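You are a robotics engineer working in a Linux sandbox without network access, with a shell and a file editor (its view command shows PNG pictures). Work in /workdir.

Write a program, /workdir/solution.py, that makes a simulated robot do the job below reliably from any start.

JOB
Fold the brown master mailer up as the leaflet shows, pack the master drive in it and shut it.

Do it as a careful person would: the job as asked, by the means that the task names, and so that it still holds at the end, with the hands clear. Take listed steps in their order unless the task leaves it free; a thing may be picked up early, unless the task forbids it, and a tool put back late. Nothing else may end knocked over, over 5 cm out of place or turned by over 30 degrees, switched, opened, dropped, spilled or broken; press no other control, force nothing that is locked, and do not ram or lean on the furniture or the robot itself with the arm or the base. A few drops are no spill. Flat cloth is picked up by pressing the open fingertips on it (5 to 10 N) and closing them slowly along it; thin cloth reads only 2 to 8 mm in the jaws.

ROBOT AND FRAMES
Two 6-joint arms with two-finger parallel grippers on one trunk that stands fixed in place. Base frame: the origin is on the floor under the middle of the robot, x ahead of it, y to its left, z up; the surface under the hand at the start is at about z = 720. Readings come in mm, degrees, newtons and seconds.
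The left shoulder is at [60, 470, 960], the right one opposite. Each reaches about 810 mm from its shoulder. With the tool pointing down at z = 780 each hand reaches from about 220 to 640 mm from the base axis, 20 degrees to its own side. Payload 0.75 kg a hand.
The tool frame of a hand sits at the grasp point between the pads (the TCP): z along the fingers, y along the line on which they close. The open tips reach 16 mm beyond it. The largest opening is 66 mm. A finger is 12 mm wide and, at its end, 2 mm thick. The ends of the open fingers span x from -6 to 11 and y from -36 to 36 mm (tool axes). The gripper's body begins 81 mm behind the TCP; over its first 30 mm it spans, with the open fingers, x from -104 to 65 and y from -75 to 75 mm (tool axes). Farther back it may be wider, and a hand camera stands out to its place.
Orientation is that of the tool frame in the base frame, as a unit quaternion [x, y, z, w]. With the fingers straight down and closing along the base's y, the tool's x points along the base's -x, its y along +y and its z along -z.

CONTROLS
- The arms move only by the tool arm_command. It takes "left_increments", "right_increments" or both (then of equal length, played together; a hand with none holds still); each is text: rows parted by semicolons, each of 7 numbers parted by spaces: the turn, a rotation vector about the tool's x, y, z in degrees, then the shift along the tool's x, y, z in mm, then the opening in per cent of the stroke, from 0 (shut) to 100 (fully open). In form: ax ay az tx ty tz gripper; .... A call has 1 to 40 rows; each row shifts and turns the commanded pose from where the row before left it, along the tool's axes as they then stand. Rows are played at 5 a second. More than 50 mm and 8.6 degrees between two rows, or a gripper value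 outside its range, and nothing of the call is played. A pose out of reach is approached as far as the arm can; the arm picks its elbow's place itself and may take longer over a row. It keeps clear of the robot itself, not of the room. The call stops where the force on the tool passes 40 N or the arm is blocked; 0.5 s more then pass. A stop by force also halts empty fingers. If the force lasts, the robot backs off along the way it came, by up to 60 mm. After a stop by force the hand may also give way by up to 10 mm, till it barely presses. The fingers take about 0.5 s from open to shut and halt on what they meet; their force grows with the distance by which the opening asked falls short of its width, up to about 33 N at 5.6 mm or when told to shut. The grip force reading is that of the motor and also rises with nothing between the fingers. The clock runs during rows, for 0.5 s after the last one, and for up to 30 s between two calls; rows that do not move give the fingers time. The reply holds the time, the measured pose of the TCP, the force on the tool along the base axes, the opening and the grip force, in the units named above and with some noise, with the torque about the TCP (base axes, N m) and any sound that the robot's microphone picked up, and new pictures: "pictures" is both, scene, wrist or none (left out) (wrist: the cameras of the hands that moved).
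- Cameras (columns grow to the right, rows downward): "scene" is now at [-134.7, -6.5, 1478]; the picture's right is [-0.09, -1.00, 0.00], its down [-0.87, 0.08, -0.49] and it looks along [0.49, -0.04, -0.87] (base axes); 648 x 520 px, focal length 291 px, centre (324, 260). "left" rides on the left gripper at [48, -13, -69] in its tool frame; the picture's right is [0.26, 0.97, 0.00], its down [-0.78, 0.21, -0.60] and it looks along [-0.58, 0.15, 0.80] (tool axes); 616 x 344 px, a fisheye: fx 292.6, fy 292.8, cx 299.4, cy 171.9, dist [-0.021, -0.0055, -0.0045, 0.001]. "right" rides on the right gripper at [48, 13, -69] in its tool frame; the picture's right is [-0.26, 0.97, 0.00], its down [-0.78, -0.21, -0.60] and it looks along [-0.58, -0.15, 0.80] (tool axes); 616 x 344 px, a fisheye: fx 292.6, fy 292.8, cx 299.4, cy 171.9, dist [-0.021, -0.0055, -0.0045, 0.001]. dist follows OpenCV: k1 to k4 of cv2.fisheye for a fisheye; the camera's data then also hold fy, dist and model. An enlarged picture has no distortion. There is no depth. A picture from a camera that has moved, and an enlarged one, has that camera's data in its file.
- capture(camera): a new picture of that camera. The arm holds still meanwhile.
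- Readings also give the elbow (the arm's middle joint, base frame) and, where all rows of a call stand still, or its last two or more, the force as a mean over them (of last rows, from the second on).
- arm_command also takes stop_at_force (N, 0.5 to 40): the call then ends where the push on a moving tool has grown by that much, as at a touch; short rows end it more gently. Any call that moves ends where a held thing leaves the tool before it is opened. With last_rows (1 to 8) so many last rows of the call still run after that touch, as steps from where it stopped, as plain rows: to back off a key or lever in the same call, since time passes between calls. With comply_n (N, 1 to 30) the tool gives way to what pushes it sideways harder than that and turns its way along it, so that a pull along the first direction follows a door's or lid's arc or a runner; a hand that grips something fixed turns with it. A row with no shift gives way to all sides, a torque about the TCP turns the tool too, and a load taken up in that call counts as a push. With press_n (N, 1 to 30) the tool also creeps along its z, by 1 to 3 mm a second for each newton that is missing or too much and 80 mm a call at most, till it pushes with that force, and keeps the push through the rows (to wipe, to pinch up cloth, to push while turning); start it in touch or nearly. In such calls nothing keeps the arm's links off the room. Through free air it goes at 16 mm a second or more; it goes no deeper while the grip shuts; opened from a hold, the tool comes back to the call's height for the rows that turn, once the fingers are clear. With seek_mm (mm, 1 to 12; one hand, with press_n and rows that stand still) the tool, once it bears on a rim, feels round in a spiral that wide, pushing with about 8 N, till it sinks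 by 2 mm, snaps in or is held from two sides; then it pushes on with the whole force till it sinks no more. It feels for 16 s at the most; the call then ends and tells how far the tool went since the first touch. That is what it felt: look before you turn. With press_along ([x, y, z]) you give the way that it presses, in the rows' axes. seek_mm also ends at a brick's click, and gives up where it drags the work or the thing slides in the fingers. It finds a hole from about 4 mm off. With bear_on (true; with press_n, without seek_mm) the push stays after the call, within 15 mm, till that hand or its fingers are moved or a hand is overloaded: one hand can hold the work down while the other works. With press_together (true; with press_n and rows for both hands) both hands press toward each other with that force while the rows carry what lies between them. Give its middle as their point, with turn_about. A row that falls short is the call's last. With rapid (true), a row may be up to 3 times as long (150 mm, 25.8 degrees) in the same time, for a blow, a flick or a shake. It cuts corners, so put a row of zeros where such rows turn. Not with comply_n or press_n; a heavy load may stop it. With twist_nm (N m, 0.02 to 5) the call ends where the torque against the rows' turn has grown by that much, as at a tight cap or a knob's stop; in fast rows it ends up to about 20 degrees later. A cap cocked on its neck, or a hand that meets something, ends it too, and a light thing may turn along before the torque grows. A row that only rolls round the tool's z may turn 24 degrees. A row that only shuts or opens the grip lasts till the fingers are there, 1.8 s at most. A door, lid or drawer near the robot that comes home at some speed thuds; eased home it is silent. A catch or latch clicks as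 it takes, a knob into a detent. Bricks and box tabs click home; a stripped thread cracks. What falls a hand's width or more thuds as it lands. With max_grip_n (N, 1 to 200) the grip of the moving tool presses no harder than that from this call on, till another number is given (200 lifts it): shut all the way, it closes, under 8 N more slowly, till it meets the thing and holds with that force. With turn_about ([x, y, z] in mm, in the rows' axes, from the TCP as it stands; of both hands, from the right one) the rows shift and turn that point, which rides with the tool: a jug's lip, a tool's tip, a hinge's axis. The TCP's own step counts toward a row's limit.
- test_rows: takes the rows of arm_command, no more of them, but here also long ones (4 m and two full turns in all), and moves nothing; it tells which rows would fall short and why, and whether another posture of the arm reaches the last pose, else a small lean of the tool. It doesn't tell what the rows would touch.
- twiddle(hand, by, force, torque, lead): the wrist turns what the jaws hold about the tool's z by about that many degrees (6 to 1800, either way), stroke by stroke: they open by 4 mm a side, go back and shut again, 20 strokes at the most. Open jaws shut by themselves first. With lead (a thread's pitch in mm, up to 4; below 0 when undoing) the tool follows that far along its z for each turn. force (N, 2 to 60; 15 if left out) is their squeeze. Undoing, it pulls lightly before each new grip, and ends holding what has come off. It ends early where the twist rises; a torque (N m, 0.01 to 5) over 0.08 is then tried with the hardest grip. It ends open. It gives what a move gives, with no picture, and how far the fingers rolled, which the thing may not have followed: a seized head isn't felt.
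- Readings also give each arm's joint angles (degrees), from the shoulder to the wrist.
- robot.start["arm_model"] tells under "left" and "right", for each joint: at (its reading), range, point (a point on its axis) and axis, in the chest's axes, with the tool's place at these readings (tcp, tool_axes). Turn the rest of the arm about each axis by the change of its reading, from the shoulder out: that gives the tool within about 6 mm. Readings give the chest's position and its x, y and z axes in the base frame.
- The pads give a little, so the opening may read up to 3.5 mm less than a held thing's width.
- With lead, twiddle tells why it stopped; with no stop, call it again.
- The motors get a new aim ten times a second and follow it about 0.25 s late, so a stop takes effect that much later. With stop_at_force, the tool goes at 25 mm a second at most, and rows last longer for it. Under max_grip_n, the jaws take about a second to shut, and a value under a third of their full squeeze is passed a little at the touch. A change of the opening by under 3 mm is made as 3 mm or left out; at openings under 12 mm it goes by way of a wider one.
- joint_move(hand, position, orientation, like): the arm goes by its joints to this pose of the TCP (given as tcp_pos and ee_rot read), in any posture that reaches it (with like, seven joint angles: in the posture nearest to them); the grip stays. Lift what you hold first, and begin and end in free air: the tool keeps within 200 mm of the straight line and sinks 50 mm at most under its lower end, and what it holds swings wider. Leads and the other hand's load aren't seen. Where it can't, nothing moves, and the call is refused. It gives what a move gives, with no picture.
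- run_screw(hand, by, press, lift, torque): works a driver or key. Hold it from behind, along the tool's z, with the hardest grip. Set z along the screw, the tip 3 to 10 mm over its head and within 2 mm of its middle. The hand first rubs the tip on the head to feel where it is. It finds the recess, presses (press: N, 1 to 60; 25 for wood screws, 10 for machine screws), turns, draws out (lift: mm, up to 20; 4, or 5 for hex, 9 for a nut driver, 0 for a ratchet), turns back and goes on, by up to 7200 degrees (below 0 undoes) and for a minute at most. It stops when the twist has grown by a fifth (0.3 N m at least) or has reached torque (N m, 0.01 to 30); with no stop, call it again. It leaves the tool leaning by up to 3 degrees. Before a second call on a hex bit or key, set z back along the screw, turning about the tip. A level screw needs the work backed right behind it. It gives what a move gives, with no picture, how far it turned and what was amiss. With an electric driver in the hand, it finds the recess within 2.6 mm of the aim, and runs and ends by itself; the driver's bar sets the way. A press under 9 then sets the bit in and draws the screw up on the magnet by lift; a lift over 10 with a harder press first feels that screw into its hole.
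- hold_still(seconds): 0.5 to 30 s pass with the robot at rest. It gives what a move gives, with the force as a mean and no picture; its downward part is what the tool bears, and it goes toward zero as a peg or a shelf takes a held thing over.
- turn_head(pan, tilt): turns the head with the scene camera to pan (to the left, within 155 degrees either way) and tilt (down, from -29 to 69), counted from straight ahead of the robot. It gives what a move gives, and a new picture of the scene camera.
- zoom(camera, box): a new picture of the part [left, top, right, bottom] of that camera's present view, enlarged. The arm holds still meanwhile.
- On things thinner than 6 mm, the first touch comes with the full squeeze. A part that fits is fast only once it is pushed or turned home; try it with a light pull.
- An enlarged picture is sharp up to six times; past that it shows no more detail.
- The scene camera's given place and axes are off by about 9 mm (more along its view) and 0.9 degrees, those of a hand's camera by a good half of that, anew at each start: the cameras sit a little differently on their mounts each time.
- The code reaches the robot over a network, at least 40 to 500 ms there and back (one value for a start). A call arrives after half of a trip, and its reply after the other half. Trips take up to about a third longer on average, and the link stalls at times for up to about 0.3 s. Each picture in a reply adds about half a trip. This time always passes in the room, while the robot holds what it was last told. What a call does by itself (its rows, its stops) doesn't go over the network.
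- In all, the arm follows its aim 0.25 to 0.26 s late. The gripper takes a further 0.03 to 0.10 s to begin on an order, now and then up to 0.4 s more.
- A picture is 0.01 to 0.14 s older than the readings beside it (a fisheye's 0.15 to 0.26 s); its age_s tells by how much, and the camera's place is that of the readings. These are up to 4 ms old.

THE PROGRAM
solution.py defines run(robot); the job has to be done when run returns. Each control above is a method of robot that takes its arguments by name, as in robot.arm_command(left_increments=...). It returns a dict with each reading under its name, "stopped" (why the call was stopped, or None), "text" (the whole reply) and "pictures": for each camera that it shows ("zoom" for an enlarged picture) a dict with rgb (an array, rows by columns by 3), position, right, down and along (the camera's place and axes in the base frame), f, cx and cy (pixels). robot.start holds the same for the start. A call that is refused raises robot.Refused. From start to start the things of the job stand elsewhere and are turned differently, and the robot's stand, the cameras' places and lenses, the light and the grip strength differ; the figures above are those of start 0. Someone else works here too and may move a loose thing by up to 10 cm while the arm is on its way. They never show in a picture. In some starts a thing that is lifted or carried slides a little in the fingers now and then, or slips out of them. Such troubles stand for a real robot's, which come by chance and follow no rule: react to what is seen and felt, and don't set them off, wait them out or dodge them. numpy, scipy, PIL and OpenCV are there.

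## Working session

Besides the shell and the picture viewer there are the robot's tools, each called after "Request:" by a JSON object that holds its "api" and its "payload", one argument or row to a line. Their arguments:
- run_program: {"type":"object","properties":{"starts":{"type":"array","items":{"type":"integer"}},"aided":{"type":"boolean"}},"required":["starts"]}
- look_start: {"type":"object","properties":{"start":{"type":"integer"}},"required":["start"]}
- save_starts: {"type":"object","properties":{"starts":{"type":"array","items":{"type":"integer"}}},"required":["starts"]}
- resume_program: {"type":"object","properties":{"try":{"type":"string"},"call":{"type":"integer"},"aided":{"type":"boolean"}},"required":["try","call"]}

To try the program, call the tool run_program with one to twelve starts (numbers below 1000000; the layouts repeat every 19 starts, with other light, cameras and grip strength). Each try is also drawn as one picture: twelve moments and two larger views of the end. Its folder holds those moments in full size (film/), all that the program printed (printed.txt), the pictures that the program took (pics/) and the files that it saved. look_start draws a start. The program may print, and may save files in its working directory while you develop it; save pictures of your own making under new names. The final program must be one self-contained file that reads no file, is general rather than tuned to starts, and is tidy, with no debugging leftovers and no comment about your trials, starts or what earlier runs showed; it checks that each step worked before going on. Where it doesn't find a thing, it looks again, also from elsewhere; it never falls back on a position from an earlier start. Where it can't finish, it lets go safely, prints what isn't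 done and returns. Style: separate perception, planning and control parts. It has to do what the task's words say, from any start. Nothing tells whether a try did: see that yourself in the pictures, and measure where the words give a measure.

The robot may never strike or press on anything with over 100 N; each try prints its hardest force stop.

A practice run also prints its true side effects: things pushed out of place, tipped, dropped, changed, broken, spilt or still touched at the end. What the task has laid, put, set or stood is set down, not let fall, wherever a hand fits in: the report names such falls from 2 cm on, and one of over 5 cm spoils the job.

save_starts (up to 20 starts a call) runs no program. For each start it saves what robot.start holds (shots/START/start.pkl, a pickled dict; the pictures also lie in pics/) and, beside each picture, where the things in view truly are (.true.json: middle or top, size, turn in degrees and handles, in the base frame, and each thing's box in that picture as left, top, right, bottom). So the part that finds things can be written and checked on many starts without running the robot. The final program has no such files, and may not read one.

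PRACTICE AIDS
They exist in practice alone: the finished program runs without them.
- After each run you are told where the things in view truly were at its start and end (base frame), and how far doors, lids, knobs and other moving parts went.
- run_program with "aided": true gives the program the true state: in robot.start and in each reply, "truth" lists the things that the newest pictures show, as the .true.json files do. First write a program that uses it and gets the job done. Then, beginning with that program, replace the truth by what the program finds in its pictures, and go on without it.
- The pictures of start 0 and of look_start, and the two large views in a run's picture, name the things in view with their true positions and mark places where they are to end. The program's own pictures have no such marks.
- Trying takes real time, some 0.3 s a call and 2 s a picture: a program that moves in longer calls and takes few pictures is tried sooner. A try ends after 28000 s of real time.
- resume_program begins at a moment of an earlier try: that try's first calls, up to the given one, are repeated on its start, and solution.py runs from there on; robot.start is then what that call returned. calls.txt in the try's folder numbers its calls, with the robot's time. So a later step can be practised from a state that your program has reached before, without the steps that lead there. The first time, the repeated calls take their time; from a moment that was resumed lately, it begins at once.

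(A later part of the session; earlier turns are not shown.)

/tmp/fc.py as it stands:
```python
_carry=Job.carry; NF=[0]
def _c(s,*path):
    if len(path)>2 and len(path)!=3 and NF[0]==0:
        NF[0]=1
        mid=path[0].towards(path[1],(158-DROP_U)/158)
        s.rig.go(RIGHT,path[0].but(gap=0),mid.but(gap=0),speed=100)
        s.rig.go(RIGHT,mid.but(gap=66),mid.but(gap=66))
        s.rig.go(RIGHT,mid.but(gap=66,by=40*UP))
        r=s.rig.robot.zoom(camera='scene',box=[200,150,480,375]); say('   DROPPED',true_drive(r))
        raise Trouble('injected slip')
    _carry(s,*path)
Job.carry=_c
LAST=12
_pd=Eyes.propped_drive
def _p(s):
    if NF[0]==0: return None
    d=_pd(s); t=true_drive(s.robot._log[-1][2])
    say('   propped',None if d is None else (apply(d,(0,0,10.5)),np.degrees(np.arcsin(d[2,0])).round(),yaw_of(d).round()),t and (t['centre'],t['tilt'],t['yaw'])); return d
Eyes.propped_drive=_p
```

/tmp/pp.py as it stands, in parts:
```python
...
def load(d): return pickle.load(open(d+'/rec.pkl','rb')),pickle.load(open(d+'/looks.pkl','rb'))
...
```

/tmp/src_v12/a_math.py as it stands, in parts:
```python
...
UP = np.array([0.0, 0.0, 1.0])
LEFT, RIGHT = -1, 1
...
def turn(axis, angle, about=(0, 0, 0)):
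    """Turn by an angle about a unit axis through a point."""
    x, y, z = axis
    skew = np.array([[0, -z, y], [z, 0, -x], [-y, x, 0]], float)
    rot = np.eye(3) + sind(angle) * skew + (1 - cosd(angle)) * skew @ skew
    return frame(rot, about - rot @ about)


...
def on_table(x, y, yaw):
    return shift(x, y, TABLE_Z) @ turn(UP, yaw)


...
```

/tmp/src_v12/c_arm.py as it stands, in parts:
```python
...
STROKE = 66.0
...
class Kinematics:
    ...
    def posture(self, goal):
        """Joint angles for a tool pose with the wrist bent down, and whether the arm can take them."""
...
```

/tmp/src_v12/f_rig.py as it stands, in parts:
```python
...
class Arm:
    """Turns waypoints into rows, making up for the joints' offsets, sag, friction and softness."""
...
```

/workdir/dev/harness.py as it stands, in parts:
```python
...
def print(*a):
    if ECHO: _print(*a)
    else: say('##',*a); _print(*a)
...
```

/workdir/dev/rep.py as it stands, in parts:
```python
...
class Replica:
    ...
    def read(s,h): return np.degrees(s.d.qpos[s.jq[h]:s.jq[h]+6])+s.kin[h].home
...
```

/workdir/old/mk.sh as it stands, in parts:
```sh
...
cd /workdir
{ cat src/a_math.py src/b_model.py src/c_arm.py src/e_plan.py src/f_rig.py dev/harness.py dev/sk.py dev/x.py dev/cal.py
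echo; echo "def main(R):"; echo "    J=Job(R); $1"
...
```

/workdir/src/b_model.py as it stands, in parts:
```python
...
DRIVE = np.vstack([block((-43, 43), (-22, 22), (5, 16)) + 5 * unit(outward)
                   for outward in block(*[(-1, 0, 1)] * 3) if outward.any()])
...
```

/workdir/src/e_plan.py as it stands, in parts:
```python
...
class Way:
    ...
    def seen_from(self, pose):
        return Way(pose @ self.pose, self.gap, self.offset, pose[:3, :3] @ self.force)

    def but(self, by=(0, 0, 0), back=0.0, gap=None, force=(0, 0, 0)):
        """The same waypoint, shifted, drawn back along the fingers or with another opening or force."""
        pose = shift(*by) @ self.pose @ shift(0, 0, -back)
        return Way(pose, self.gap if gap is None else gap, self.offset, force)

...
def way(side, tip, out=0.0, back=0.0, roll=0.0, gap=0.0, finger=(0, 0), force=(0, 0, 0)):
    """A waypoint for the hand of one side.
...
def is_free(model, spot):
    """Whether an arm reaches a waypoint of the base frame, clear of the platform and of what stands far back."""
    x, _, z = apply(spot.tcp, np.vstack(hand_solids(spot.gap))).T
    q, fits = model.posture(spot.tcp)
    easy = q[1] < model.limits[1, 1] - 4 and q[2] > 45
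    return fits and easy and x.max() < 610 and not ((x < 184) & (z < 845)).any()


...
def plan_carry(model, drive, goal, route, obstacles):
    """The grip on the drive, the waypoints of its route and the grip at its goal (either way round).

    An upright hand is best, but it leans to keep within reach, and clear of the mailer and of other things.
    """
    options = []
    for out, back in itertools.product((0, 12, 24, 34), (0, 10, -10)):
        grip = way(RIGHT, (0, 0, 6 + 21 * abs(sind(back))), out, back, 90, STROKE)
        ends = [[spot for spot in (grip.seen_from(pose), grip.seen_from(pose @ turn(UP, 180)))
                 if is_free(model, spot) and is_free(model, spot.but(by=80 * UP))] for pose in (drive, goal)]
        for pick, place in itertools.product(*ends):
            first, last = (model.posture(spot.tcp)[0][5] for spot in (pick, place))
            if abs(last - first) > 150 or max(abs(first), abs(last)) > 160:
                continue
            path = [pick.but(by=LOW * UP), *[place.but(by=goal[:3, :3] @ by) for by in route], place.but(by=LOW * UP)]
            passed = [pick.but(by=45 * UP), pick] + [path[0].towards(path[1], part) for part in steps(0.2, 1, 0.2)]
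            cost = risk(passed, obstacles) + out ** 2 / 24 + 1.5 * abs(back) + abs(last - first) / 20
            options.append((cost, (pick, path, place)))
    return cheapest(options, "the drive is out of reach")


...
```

Request:
{"api": "resume_program", "payload": {
  "try": "068_start3019",
  "call": 237,
  "aided": true
}}

```text
start 3019: the program ran to its end; ended at 672 s after 39 calls; force stops 0; side effects: master drive was let fall 3 cm into its place; picture: runs/070_start3019/film.png
truly, at the start (base frame, mm): brown master mailer middle [249.0, 205.0, 721.0], turned -124.0 degrees; master drive middle [384.0, -76.0, 730.0], turned -141.0 degrees; brown master mailer inside top [252.0, 203.0, 723.0], turned -124.0 degrees; brown master mailer right lid wing middle [333.0, 33.0, 721.0], turned to 0.0 degrees (shut 90.0, open 0.0); brown master mailer right back ear middle [256.0, 69.0, 721.0], turned to 0.0 degrees (shut 90.0, open 0.0); brown master mailer right wall top middle [168.0, 85.0, 721.0], turned to 0.0 degrees (shut 90.0, open 0.0); brown master mailer right outer wall middle [185.0, 109.0, 721.0], turned to -0.0 degrees (shut 90.0, open 0.0); brown master mailer right inner wall middle [152.0, 60.0, 721.0], turned to 0.0 degrees (shut 90.0, open 0.0); brown master mailer lid middle [386.0, 114.0, 721.0], turned to -0.0 degrees (shut 90.0, open 0.0); brown master mailer back wall middle [318.0, 159.0, 721.0], turned to -0.0 degrees (shut 90.0, open 0.0); brown master mailer tuck flap middle [450.0, 71.0, 721.0], turned to -0.0 degrees (shut 90.0, open 0.0); brown master mailer left inner wall middle [345.0, 350.0, 721.0], turned to 0.0 degrees (shut 90.0, open 0.0); brown master mailer left wall top middle [329.0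, 326.0, 721.0], turned to 0.0 degrees (shut 90.0, open 0.0); brown master mailer left front ear middle [242.0, 342.0, 721.0], turned to -0.0 degrees (shut 90.0, open 0.0); brown master mailer left outer wall middle [313.0, 301.0, 721.0], turned to -0.0 degrees (shut 90.0, open 0.0); brown master mailer left lid wing middle [440.0, 193.0, 721.0], turned to 0.0 degrees (shut 90.0, open 0.0)
truly, at the end (base frame, mm): brown master mailer middle [352.0, 48.0, 721.0], turned -90.0 degrees; master drive middle [342.0, -14.0, 767.0], turned -90.0 degrees; brown master mailer inside top [356.0, 48.0, 723.0], turned -90.0 degrees; microphone grille middle [220.0, -295.0, 753.0], turned -90.0 degrees; microphone sleeve middle [400.0, -295.0, 768.0], turned -90.0 degrees; microphone capsule middle [310.0, -295.0, 745.0], turned -90.0 degrees; brown master mailer left lid wing middle [433.0, 122.0, 829.0], turned to 99.0 degrees (shut 90.0, open 0.0); brown master mailer left wall top middle [352.0, 133.0, 775.0], turned to 79.9 degrees (shut 90.0, open 0.0); valve microphone chassis middle [330.0, -435.0, 796.0], turned -90.0 degrees; brown master mailer left outer wall middle [352.0, 137.0, 748.0], turned to 89.6 degrees (shut 90.0, open 0.0); brown master mailer left inner wall middle [352.0, 129.0, 750.0], turned to 99.2 degrees (shut 90.0, open 0.0); brown master mailer right wall top middle [353.0, -37.0, 775.0], turned to 81.1 degrees (shut 90.0, open 0.0); brown master mailer right lid wing middle [433.0, -26.0, 829.0], turned to 98.9 degrees (shut 90.0, open 0.0); brown master mailer left back ear middle [384.0, 133.0, 747.0], turned to 89.5 degrees (shut 90.0, open 0.0); brown master mailer right outer wall middle [353.0, -40.0, 748.0], turned to 89.5 degrees (shut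 90.0, open 0.0); brown master mailer right inner wall middle [353.0, -33.0, 750.0], turned to 98.0 degrees (shut 90.0, open 0.0)
truly, parts that move: brown master mailer right lid wing turns from 90 (shut) to 0 (open) degrees: 0 at the start, 0 to 98.9 on the way, 98.9 at the end; brown master mailer right back ear turns from 90 (shut) to 0 (open) degrees: 0 at the start, 0 to 89.5 on the way, 89.5 at the end; brown master mailer right wall top turns from 90 (shut) to 0 (open) degrees: 0 at the start, 0 to 81.1 on the way, 81.1 at the end; brown master mailer right outer wall turns from 90 (shut) to 0 (open) degrees: -0 at the start, -0 to 89.5 on the way, 89.5 at the end; brown master mailer right inner wall turns from 90 (shut) to 0 (open) degrees: 0 at the start, 0 to 98 on the way, 98 at the end; brown master mailer lid turns from 90 (shut) to 0 (open) degrees: -0 at the start, -41 to -0 on the way, -41 at the end; brown master mailer back wall turns from 90 (shut) to 0 (open) degrees: -0 at the start, -0 to -0 on the way, -0 at the end; brown master mailer tuck flap turns from 90 (shut) to 0 (open) degrees: -0 at the start, -0 to 66.1 on the way, 66.1 at the end
packing the drive: injected slip
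packing the drive: the drive is out of reach
packing the drive: the drive is out of reach
packing the drive: the drive is out of reach
Not done: packing the drive
```

```bash
cd /workdir; cat > /tmp/o.sh <<'E'
awk "/^$2 /,0" runs/$1*/out.txt | sed 's/DROPPED.*centre/DROPPED/' | grep -vE "draw_back|rise|withdraw" | cut -c1-170; ls runs/$1*/pics | grep png | tr '\n' ' '
E
sh /tmp/o.sh 070 237
```

```text
   see 238 sh 0.89 d(0.9 4.4 0.5) 
   see 240 sh 0.89 d(0.9 4.4 0.5) 
   drive None ([342.0, -14.0, 767.0], -90.0, 52)
   propped (array([348.9, -13.9, 765.3]), np.float64(53.0), np.float64(-89.0)) ([342.0, -14.0, 767.0], 52, -90.0)
## packing the drive: the drive is out of reach
   see 251 sh 0.89 d(0.9 4.4 0.5) 
   see 253 sh 0.89 d(0.9 4.4 0.5) 
   drive None ([342.0, -14.0, 767.0], -90.0, 52)
   propped (array([348.9, -14. , 765.3]), np.float64(53.0), np.float64(-89.0)) ([342.0, -14.0, 767.0], 52, -90.0)
## packing the drive: the drive is out of reach
   see 264 sh 0.89 d(0.9 4.4 0.5) 
   see 266 sh 0.89 d(0.9 4.4 0.5) 
   drive None ([342.0, -14.0, 767.0], -90.0, 52)
   propped (array([348.9, -14. , 765.3]), np.float64(53.0), np.float64(-89.0)) ([342.0, -14.0, 767.0], 52, -90.0)
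## packing the drive: the drive is out of reach
## Not done: packing the drive
286_zoom.png 288_zoom.png 289_zoom.png 290_zoom.png 300_zoom.png 302_zoom.png 303_zoom.png 304_zoom.png 313_zoom.png 315_zoom.png 316_zoom.png 317_zoom.png 
```

```bash
cd /workdir; cat src/c_arm.py | sed -n 1,93p; cat > /tmp/rr.py <<'E'
exec(open('/tmp/pp.py').read().split("if __name__")[0])
log,L=load('runs/068_start3019'); arm=Arm(RIGHT,log[0][2]); m=arm.model
print(m.limits.T)
for P in (on_table(352,48,-90),on_table(360,119,-90)):
  for roll in (90,-90):
    for lean in (-30,-20,-10,0,10,20):
        s=way(RIGHT,(63,-8,44),lean,0,roll,STROKE).seen_from(P)
        q,f=m.posture(s.tcp); print(roll,lean,f,is_free(m,s),is_free(m,s.but(by=80*UP)),q.round())
E
python3 /tmp/rr.py
```

```text
# ======================================================================
# The arms
# ======================================================================

HAND = {LEFT: "left", RIGHT: "right"}
TIP = np.array([3.0, 0.0, 16.0])
STROKE = 66.0
JOINTS = [0, 1, 3, 4, 5, 6]
STIFFNESS = np.radians([80, 265, 227, 60, 100, 30]) * 1000  # N mm per degree
BENCH = on_table(380, 30, -90)  # the middle of the space that both hands reach, with axes like the mailer's
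PLATFORM = block((60, 178), (-380, 380), (760, 833))
HAND_BODY = [block((-27, 27), (-76, 76), (-102, -72)), block((-30, 30), (-30, 30), (-230, -100)),
             block((-115, -25), (-24, 24), (-144, -97)), block((25, 66), (-22, 22), (-93, -62))]
FINGER_SECTIONS = [(16, (-2, 8), (0, 1.5)), (-20, (-15, 15.3), (4, 18)), (-75, (-26, 35), (5, 32))]


def hand_solids(gap):
    """Convex parts of a hand in its tool frame; the first two are the fingertips."""
    return [np.vstack([block(xs, finger * (np.array(ys) + gap / 2), [z]) for z, xs, ys in FINGER_SECTIONS[i:i + 2]])
            for i in (0, 1) for finger in (1, -1)] + HAND_BODY


OPEN_HAND = np.unique(np.vstack([filled(part) for part in hand_solids(STROKE)]), axis=0)


class Kinematics:
    """Forward and inverse kinematics of one arm, from the robot's own arm model."""

    def __init__(self, model, chest):
        self.home = np.array(model["at"])[JOINTS]
        self.points = np.array(model["point"])[JOINTS] + chest
        self.axes = np.array([unit(model["axis"][j]) for j in JOINTS])
        self.limits = np.array(model["range"])[JOINTS]
        left, _, right = np.linalg.svd(np.array(model["tool_axes"]).T)
        self.tool = frame(left @ right, np.array(model["tcp"]) + chest)

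    def corrected(self, offsets):
        """The same arm, with joints that truly stand by these angles beyond their readings."""
        arm = copy.copy(self)
        arm.home = self.home - offsets
        return arm

    def chain(self, q):
        """The tool's pose, and each joint's axis and a point on it."""
        pose, axes, points = np.eye(4), [], []
        for axis, point, angle in zip(self.axes, self.points, q - self.home):
            axes.append(pose[:3, :3] @ axis)
            points.append(apply(pose, point))
            pose = pose @ turn(axis, angle, point)
        return pose @ self.tool, np.array(axes), np.array(points)

    def solve(self, goal, q):
        """Joint angles for a tool pose, next to q, and the distance by which they miss it."""
        q = np.array(q, float)
        for _ in range(60):
            pose, axes, points = self.chain(q)
            error = np.r_[goal[:3, 3] - pose[:3, 3], 200 * np.radians(rotvec(goal[:3, :3] @ pose[:3, :3].T))]
            if np.abs(error).max() < 0.01:
                break
            jacobian = np.vstack([np.cross(axes, pose[:3, 3] - points).T, 200 * axes.T])
            step = np.degrees(np.linalg.solve(jacobian.T @ jacobian + 4 * np.eye(6), jacobian.T @ error))
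            q += step * min(1.0, 17 / np.abs(step).max())
        return q, np.abs(error).max()

    def follow(self, goal, q):
        """Joint angles for a tool pose, next to q, and whether the arm can take them."""
        q, miss = self.solve(goal, q)
        low, high = self.limits.T
        return q, miss < 0.5 and q[2] > 8 and (q > low + 2).all() and (q < high - 2).all()

    def posture(self, goal):
        """Joint angles for a tool pose with the wrist bent down, and whether the arm can take them."""
        for roll in (0, 120, -120):
            q = self.solve(goal, (40, 35, 85, 20, 65, roll))[0]
            q, fits = self.follow(goal, np.r_[q[:5], wrap(q[5])])
            if fits and q[4] > 0:
                return q, True
        return q, False

    def droop(self, q):
        """Per joint: how far it sags under the arm's weight, and half the width of its friction band."""
        pose, axes, points = self.chain(q)
        mass = [0.7 * points[4] + 0.3 * pose[:3, 3] if j < 3 else pose[:3, 3] for j in range(6)]
        lever = np.array([cross(mass[j] - points[j], (0, 0, -1)) @ axes[j] for j in range(6)])
        sag = np.array([0, lever[1] / 453, lever[2] / 541, 0.04 + 0.0038 * lever[3], -0.03, 0.04])
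        band = np.array([0.13, abs(lever[1]) / 579, abs(lever[2]) / 541, 0.32, 0.22, 0.22])
        return sag, band

    def give(self, q, force, at):
        """How far each joint gives way when a point of the tool pushes with this force."""
        pose, axes, points = self.chain(q)
        return np.cross(axes, apply(pose, at) - points) @ force / STIFFNESS
[[-175. -104.    2. -175. -105. -175.]
 [ 175.   70.  178.  175.  126.  175.]]
90 -30 False False False [ 63.  87.  -3. -14. 123. -31.]
90 -20 False False False [ 62.  73.  23. -10. 103. -29.]
90 -10 True True True [ 60.  58.  50.  -5.  81. -29.]
90 0 True True True [ 58.  50.  65.  -0.  65. -32.]
90 10 True True True [ 56.  44.  77.   7.  50. -38.]
90 20 True True True [ 54.  40.  87.  19.  38. -50.]
-90 -30 False False False [ 63.  76.  19. -13. 112. 151.]
-90 -20 False False False [ 62.  69.  30.  -9.  99. 152.]
-90 -10 True True True [ 60.  56.  53.  -5.  79. 151.]
-90 0 True True True [ 58.  49.  68.   0.  64. 148.]
-90 10 True True True [ 56.  43.  79.   7.  49. 141.]
-90 20 True True True [ 53.  40.  89.  20.  37. 129.]
90 -30 False False False [ 65.  77.  16. -11. 114. -25.]
90 -20 False False False [ 64.  74.  20.  -8. 104. -26.]
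90 -10 False False False [ 63.  71.  24.  -4.  94. -27.]
90 0 False False False [ 61.  73.  18.  -0.  88. -29.]
90 10 True True False [ 59.  58.  50.   6.  64. -33.]
90 20 True True True [ 57.  51.  65.  14.  48. -41.]
-90 -30 False False False [ 65.  76.  17. -11. 113. 154.]
-90 -20 False False False [ 64.  75.  18.  -8. 105. 153.]
-90 -10 False False False [ 62.  71.  24.  -4.  94. 153.]
-90 0 False False False [ 61.  68.  28.   0.  83. 151.]
-90 10 True True True [ 59.  57.  53.   6.  62. 147.]
-90 20 True True True [ 57.  51.  67.  15.  46. 138.]
```

```bash
cd /workdir; python3 - <<'E'
def sub(f,a,b):
    s=open(f).read(); assert s.count(a)==1,(f,a); open(f,'w').write(s.replace(a,b))
sub('src/e_plan.py','''    An upright hand is best, but it leans to keep within reach, and clear of the mailer and of other things.
    """
    options = []
''','''    An upright hand is best, but it leans to keep within reach, and clear of the mailer and of other things.
    It can follow only part of the tilt of a drive that leans inside the wall, which then turns level as it is set down.
    """
    drive = drive @ turn((0, 1, 0), max(0, np.degrees(np.arcsin(drive[2, 0])) - 26), DRIVE.mean(axis=0))
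    options = []
''')
E
dev/mk.sh "$(cat /tmp/fc.py; echo DROP_U=68)" 068_start3019 237
```

```text
(no output)
```

Request:
{"api": "resume_program", "payload": {
  "try": "068_start3019",
  "call": 237,
  "aided": true
}}

```text
start 3019: the program ran to its end; ended at 702 s after 48 calls; force stops 0; side effects: master drive was let fall 3 cm into its place; picture: runs/071_start3019/film.png
truly, at the start (base frame, mm): brown master mailer middle [249.0, 205.0, 721.0], turned -124.0 degrees; master drive middle [384.0, -76.0, 730.0], turned -141.0 degrees; brown master mailer inside top [252.0, 203.0, 723.0], turned -124.0 degrees; brown master mailer right lid wing middle [333.0, 33.0, 721.0], turned to 0.0 degrees (shut 90.0, open 0.0); brown master mailer right back ear middle [256.0, 69.0, 721.0], turned to 0.0 degrees (shut 90.0, open 0.0); brown master mailer right wall top middle [168.0, 85.0, 721.0], turned to 0.0 degrees (shut 90.0, open 0.0); brown master mailer right outer wall middle [185.0, 109.0, 721.0], turned to -0.0 degrees (shut 90.0, open 0.0); brown master mailer right inner wall middle [152.0, 60.0, 721.0], turned to 0.0 degrees (shut 90.0, open 0.0); brown master mailer lid middle [386.0, 114.0, 721.0], turned to -0.0 degrees (shut 90.0, open 0.0); brown master mailer back wall middle [318.0, 159.0, 721.0], turned to -0.0 degrees (shut 90.0, open 0.0); brown master mailer tuck flap middle [450.0, 71.0, 721.0], turned to -0.0 degrees (shut 90.0, open 0.0); brown master mailer left inner wall middle [345.0, 350.0, 721.0], turned to 0.0 degrees (shut 90.0, open 0.0); brown master mailer left wall top middle [329.0, 326.0, 721.0], turned to 0.0 degrees (shut 90.0, open 0.0); brown master mailer left front ear middle [242.0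, 342.0, 721.0], turned to -0.0 degrees (shut 90.0, open 0.0); brown master mailer left outer wall middle [313.0, 301.0, 721.0], turned to -0.0 degrees (shut 90.0, open 0.0); brown master mailer left lid wing middle [440.0, 193.0, 721.0], turned to 0.0 degrees (shut 90.0, open 0.0)
truly, at the end (base frame, mm): brown master mailer middle [352.0, 48.0, 721.0], turned -90.0 degrees; master drive middle [342.0, -14.0, 767.0], turned -90.0 degrees; brown master mailer inside top [356.0, 48.0, 723.0], turned -90.0 degrees; microphone grille middle [220.0, -295.0, 753.0], turned -90.0 degrees; microphone sleeve middle [400.0, -295.0, 768.0], turned -90.0 degrees; microphone capsule middle [310.0, -295.0, 745.0], turned -90.0 degrees; brown master mailer left lid wing middle [433.0, 122.0, 829.0], turned to 99.0 degrees (shut 90.0, open 0.0); brown master mailer left wall top middle [352.0, 133.0, 775.0], turned to 79.9 degrees (shut 90.0, open 0.0); valve microphone chassis middle [330.0, -435.0, 796.0], turned -90.0 degrees; brown master mailer left outer wall middle [352.0, 137.0, 748.0], turned to 89.6 degrees (shut 90.0, open 0.0); brown master mailer left inner wall middle [352.0, 129.0, 750.0], turned to 99.2 degrees (shut 90.0, open 0.0); brown master mailer right wall top middle [353.0, -37.0, 775.0], turned to 81.1 degrees (shut 90.0, open 0.0); brown master mailer left back ear middle [384.0, 133.0, 747.0], turned to 89.5 degrees (shut 90.0, open 0.0); brown master mailer right lid wing middle [433.0, -26.0, 829.0], turned to 98.9 degrees (shut 90.0, open 0.0); brown master mailer right outer wall middle [353.0, -40.0, 748.0], turned to 89.5 degrees (shut 90.0, open 0.0); brown master mailer right inner wall middle [353.0, -33.0, 750.0], turned to 98.0 degrees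 (shut 90.0, open 0.0)
truly, parts that move: brown master mailer right lid wing turns from 90 (shut) to 0 (open) degrees: 0 at the start, 0 to 98.9 on the way, 98.9 at the end; brown master mailer right back ear turns from 90 (shut) to 0 (open) degrees: 0 at the start, 0 to 89.5 on the way, 89.5 at the end; brown master mailer right wall top turns from 90 (shut) to 0 (open) degrees: 0 at the start, 0 to 81.1 on the way, 81.1 at the end; brown master mailer right outer wall turns from 90 (shut) to 0 (open) degrees: -0 at the start, -0 to 89.5 on the way, 89.5 at the end; brown master mailer right inner wall turns from 90 (shut) to 0 (open) degrees: 0 at the start, 0 to 98 on the way, 98 at the end; brown master mailer lid turns from 90 (shut) to 0 (open) degrees: -0 at the start, -41 to -0 on the way, -41 at the end; brown master mailer back wall turns from 90 (shut) to 0 (open) degrees: -0 at the start, -0 to 89.1 on the way, 89.1 at the end; brown master mailer tuck flap turns from 90 (shut) to 0 (open) degrees: -0 at the start, -0 to 66.1 on the way, 66.1 at the end
packing the drive: injected slip
packing the drive: the drive has moved
packing the drive: the drive has moved
packing the drive: the drive has moved
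Not done: packing the drive
```

```bash
cd /workdir; sh /tmp/o.sh 071 237
```

```text
   see 238 sh 0.88 d(0.9 4.4 0.5) 
   see 240 sh 0.89 d(0.9 4.4 0.5) 
   drive None ([342.0, -14.0, 767.0], -90.0, 52)
   propped (array([349. , -14. , 765.3]), np.float64(53.0), np.float64(-89.0)) ([342.0, -14.0, 767.0], 52, -90.0)
243 632 carry_drive |r 64 -5 154 e 2 -1 -1 F -6 3 0 o66 
244 633 carry_drive |r 63 -4 87 e 0 0 -2 F 0 1 -2 o66 
   drive 341.4 -21.6 57 ([342.0, -14.0, 767.0], -90.0, 52)
## packing the drive: the drive has moved
   see 254 sh 0.89 d(0.9 4.4 0.5) 
   see 256 sh 0.89 d(0.9 4.4 0.5) 
   drive None ([342.0, -14.0, 767.0], -90.0, 52)
   propped (array([348.9, -14. , 765.3]), np.float64(53.0), np.float64(-89.0)) ([342.0, -14.0, 767.0], 52, -90.0)
259 659 carry_drive |r 63 -4 155 e 1 -1 0 F -5 3 -0 o66 
260 660 carry_drive |r 64 -5 88 e 1 -1 -2 F 1 -1 -1 o66 
   drive 341.4 -21.9 57 ([342.0, -14.0, 767.0], -90.0, 52)
## packing the drive: the drive has moved
   see 270 sh 0.89 d(0.9 4.4 0.5) 
   see 272 sh 0.89 d(0.9 4.4 0.5) 
   drive None ([342.0, -14.0, 767.0], -90.0, 52)
   propped (array([348.9, -14. , 765.3]), np.float64(53.0), np.float64(-89.0)) ([342.0, -14.0, 767.0], 52, -90.0)
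275 686 carry_drive |r 63 -2 154 e 1 1 -1 F -7 3 1 o66 
276 687 carry_drive |r 63 -1 86 e 1 2 -4 F 1 -1 -1 o66 
   drive 341.3 -22.1 57 ([342.0, -14.0, 767.0], -90.0, 52)
## packing the drive: the drive has moved
## Not done: packing the drive
286_zoom.png 288_zoom.png 289_zoom.png 290_zoom.png 294_zoom.png 303_zoom.png 305_zoom.png 306_zoom.png 307_zoom.png 310_zoom.png 320_zoom.png 322_zoom.png 323_zoom.png 324_zoom.png 327_zoom.png 
```

```bash
cd /workdir; ls; wc -l src/*.py; diff -r src /tmp/src_v12
```

```text
__pycache__
dev
old
pics
runs
shots
solution.py
src
start0
  124 src/a_math.py
   88 src/b_model.py
   93 src/c_arm.py
  466 src/d_see.py
  419 src/e_plan.py
  169 src/f_rig.py
  593 src/g_job.py
 1952 total
diff -r src/b_model.py /tmp/src_v12/b_model.py
82,88d81
< 
< def propped(tilt, v, yaw):
<     """The pose of a drive that leans on the right side wall: from inside if the tilt is positive, else from outside."""
<     inside = np.sign(tilt)
<     on_edge = shift(EAR_HINGE - 2.5 * inside, v, WALL + CARD) @ turn(UP, yaw) @ turn((0, -1, 0), tilt)
<     return on_edge @ shift(47 * inside - (WALL + MID) / sind(tilt), 0, 0)
< 
diff -r src/d_see.py /tmp/src_v12/d_see.py
443,455d442
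<     def propped_drive(self):
<         """The drive's pose if it leans on the wall over which it is carried, as it may after a slip."""
<         view = self.picture(apply(self.pose, (HALF_LENGTH, 0, WALL)), 130)
<         evidence = self.palette.drive(view)
< 
<         def solids(x):
<             return [apply(self.pose @ propped(*x), DRIVE)]
< 
<         guess = max(block(np.r_[-85:-30:5, 35:90:5], steps(-28, 28, 4), [0]),
<                     key=lambda x: coverage(view, evidence, solids(x)))
<         x, share = fit_outline(view, evidence, lambda x: solids(guess + x), [4, 4, 5], (6, 3), 3)
<         return self.pose @ propped(*guess + x) if share > 0.55 else None
< 
diff -r src/e_plan.py /tmp/src_v12/e_plan.py
109d108
< OFF_THE_WALL = [(EAR_HINGE, -6, WALL + 32), *OVER_THE_WALL[2:]]
209d207
<     It can follow only part of the tilt of a drive that leans inside the wall, which then turns level as it is set down.
211d208
<     drive = drive @ turn((0, 1, 0), max(0, np.degrees(np.arcsin(drive[2, 0])) - 26), DRIVE.mean(axis=0))
diff -r src/g_job.py /tmp/src_v12/g_job.py
544,549c544,547
<             drive, route = eyes.propped_drive(), OFF_THE_WALL
<             if drive is None:
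<                 self.place = packing_place(eyes.spot_drive())
<                 self.bring_to_place()
<                 drive, route = self.drive_within_reach(), OVER_THE_WALL
<             self.carry_drive(drive, eyes.pose @ shift(0, 1, CARD), route)
---
>             self.place = packing_place(eyes.spot_drive())
>             self.bring_to_place()
>             drive = self.drive_within_reach()
>             self.carry_drive(drive, eyes.pose @ shift(0, 1, CARD), OVER_THE_WALL)
```

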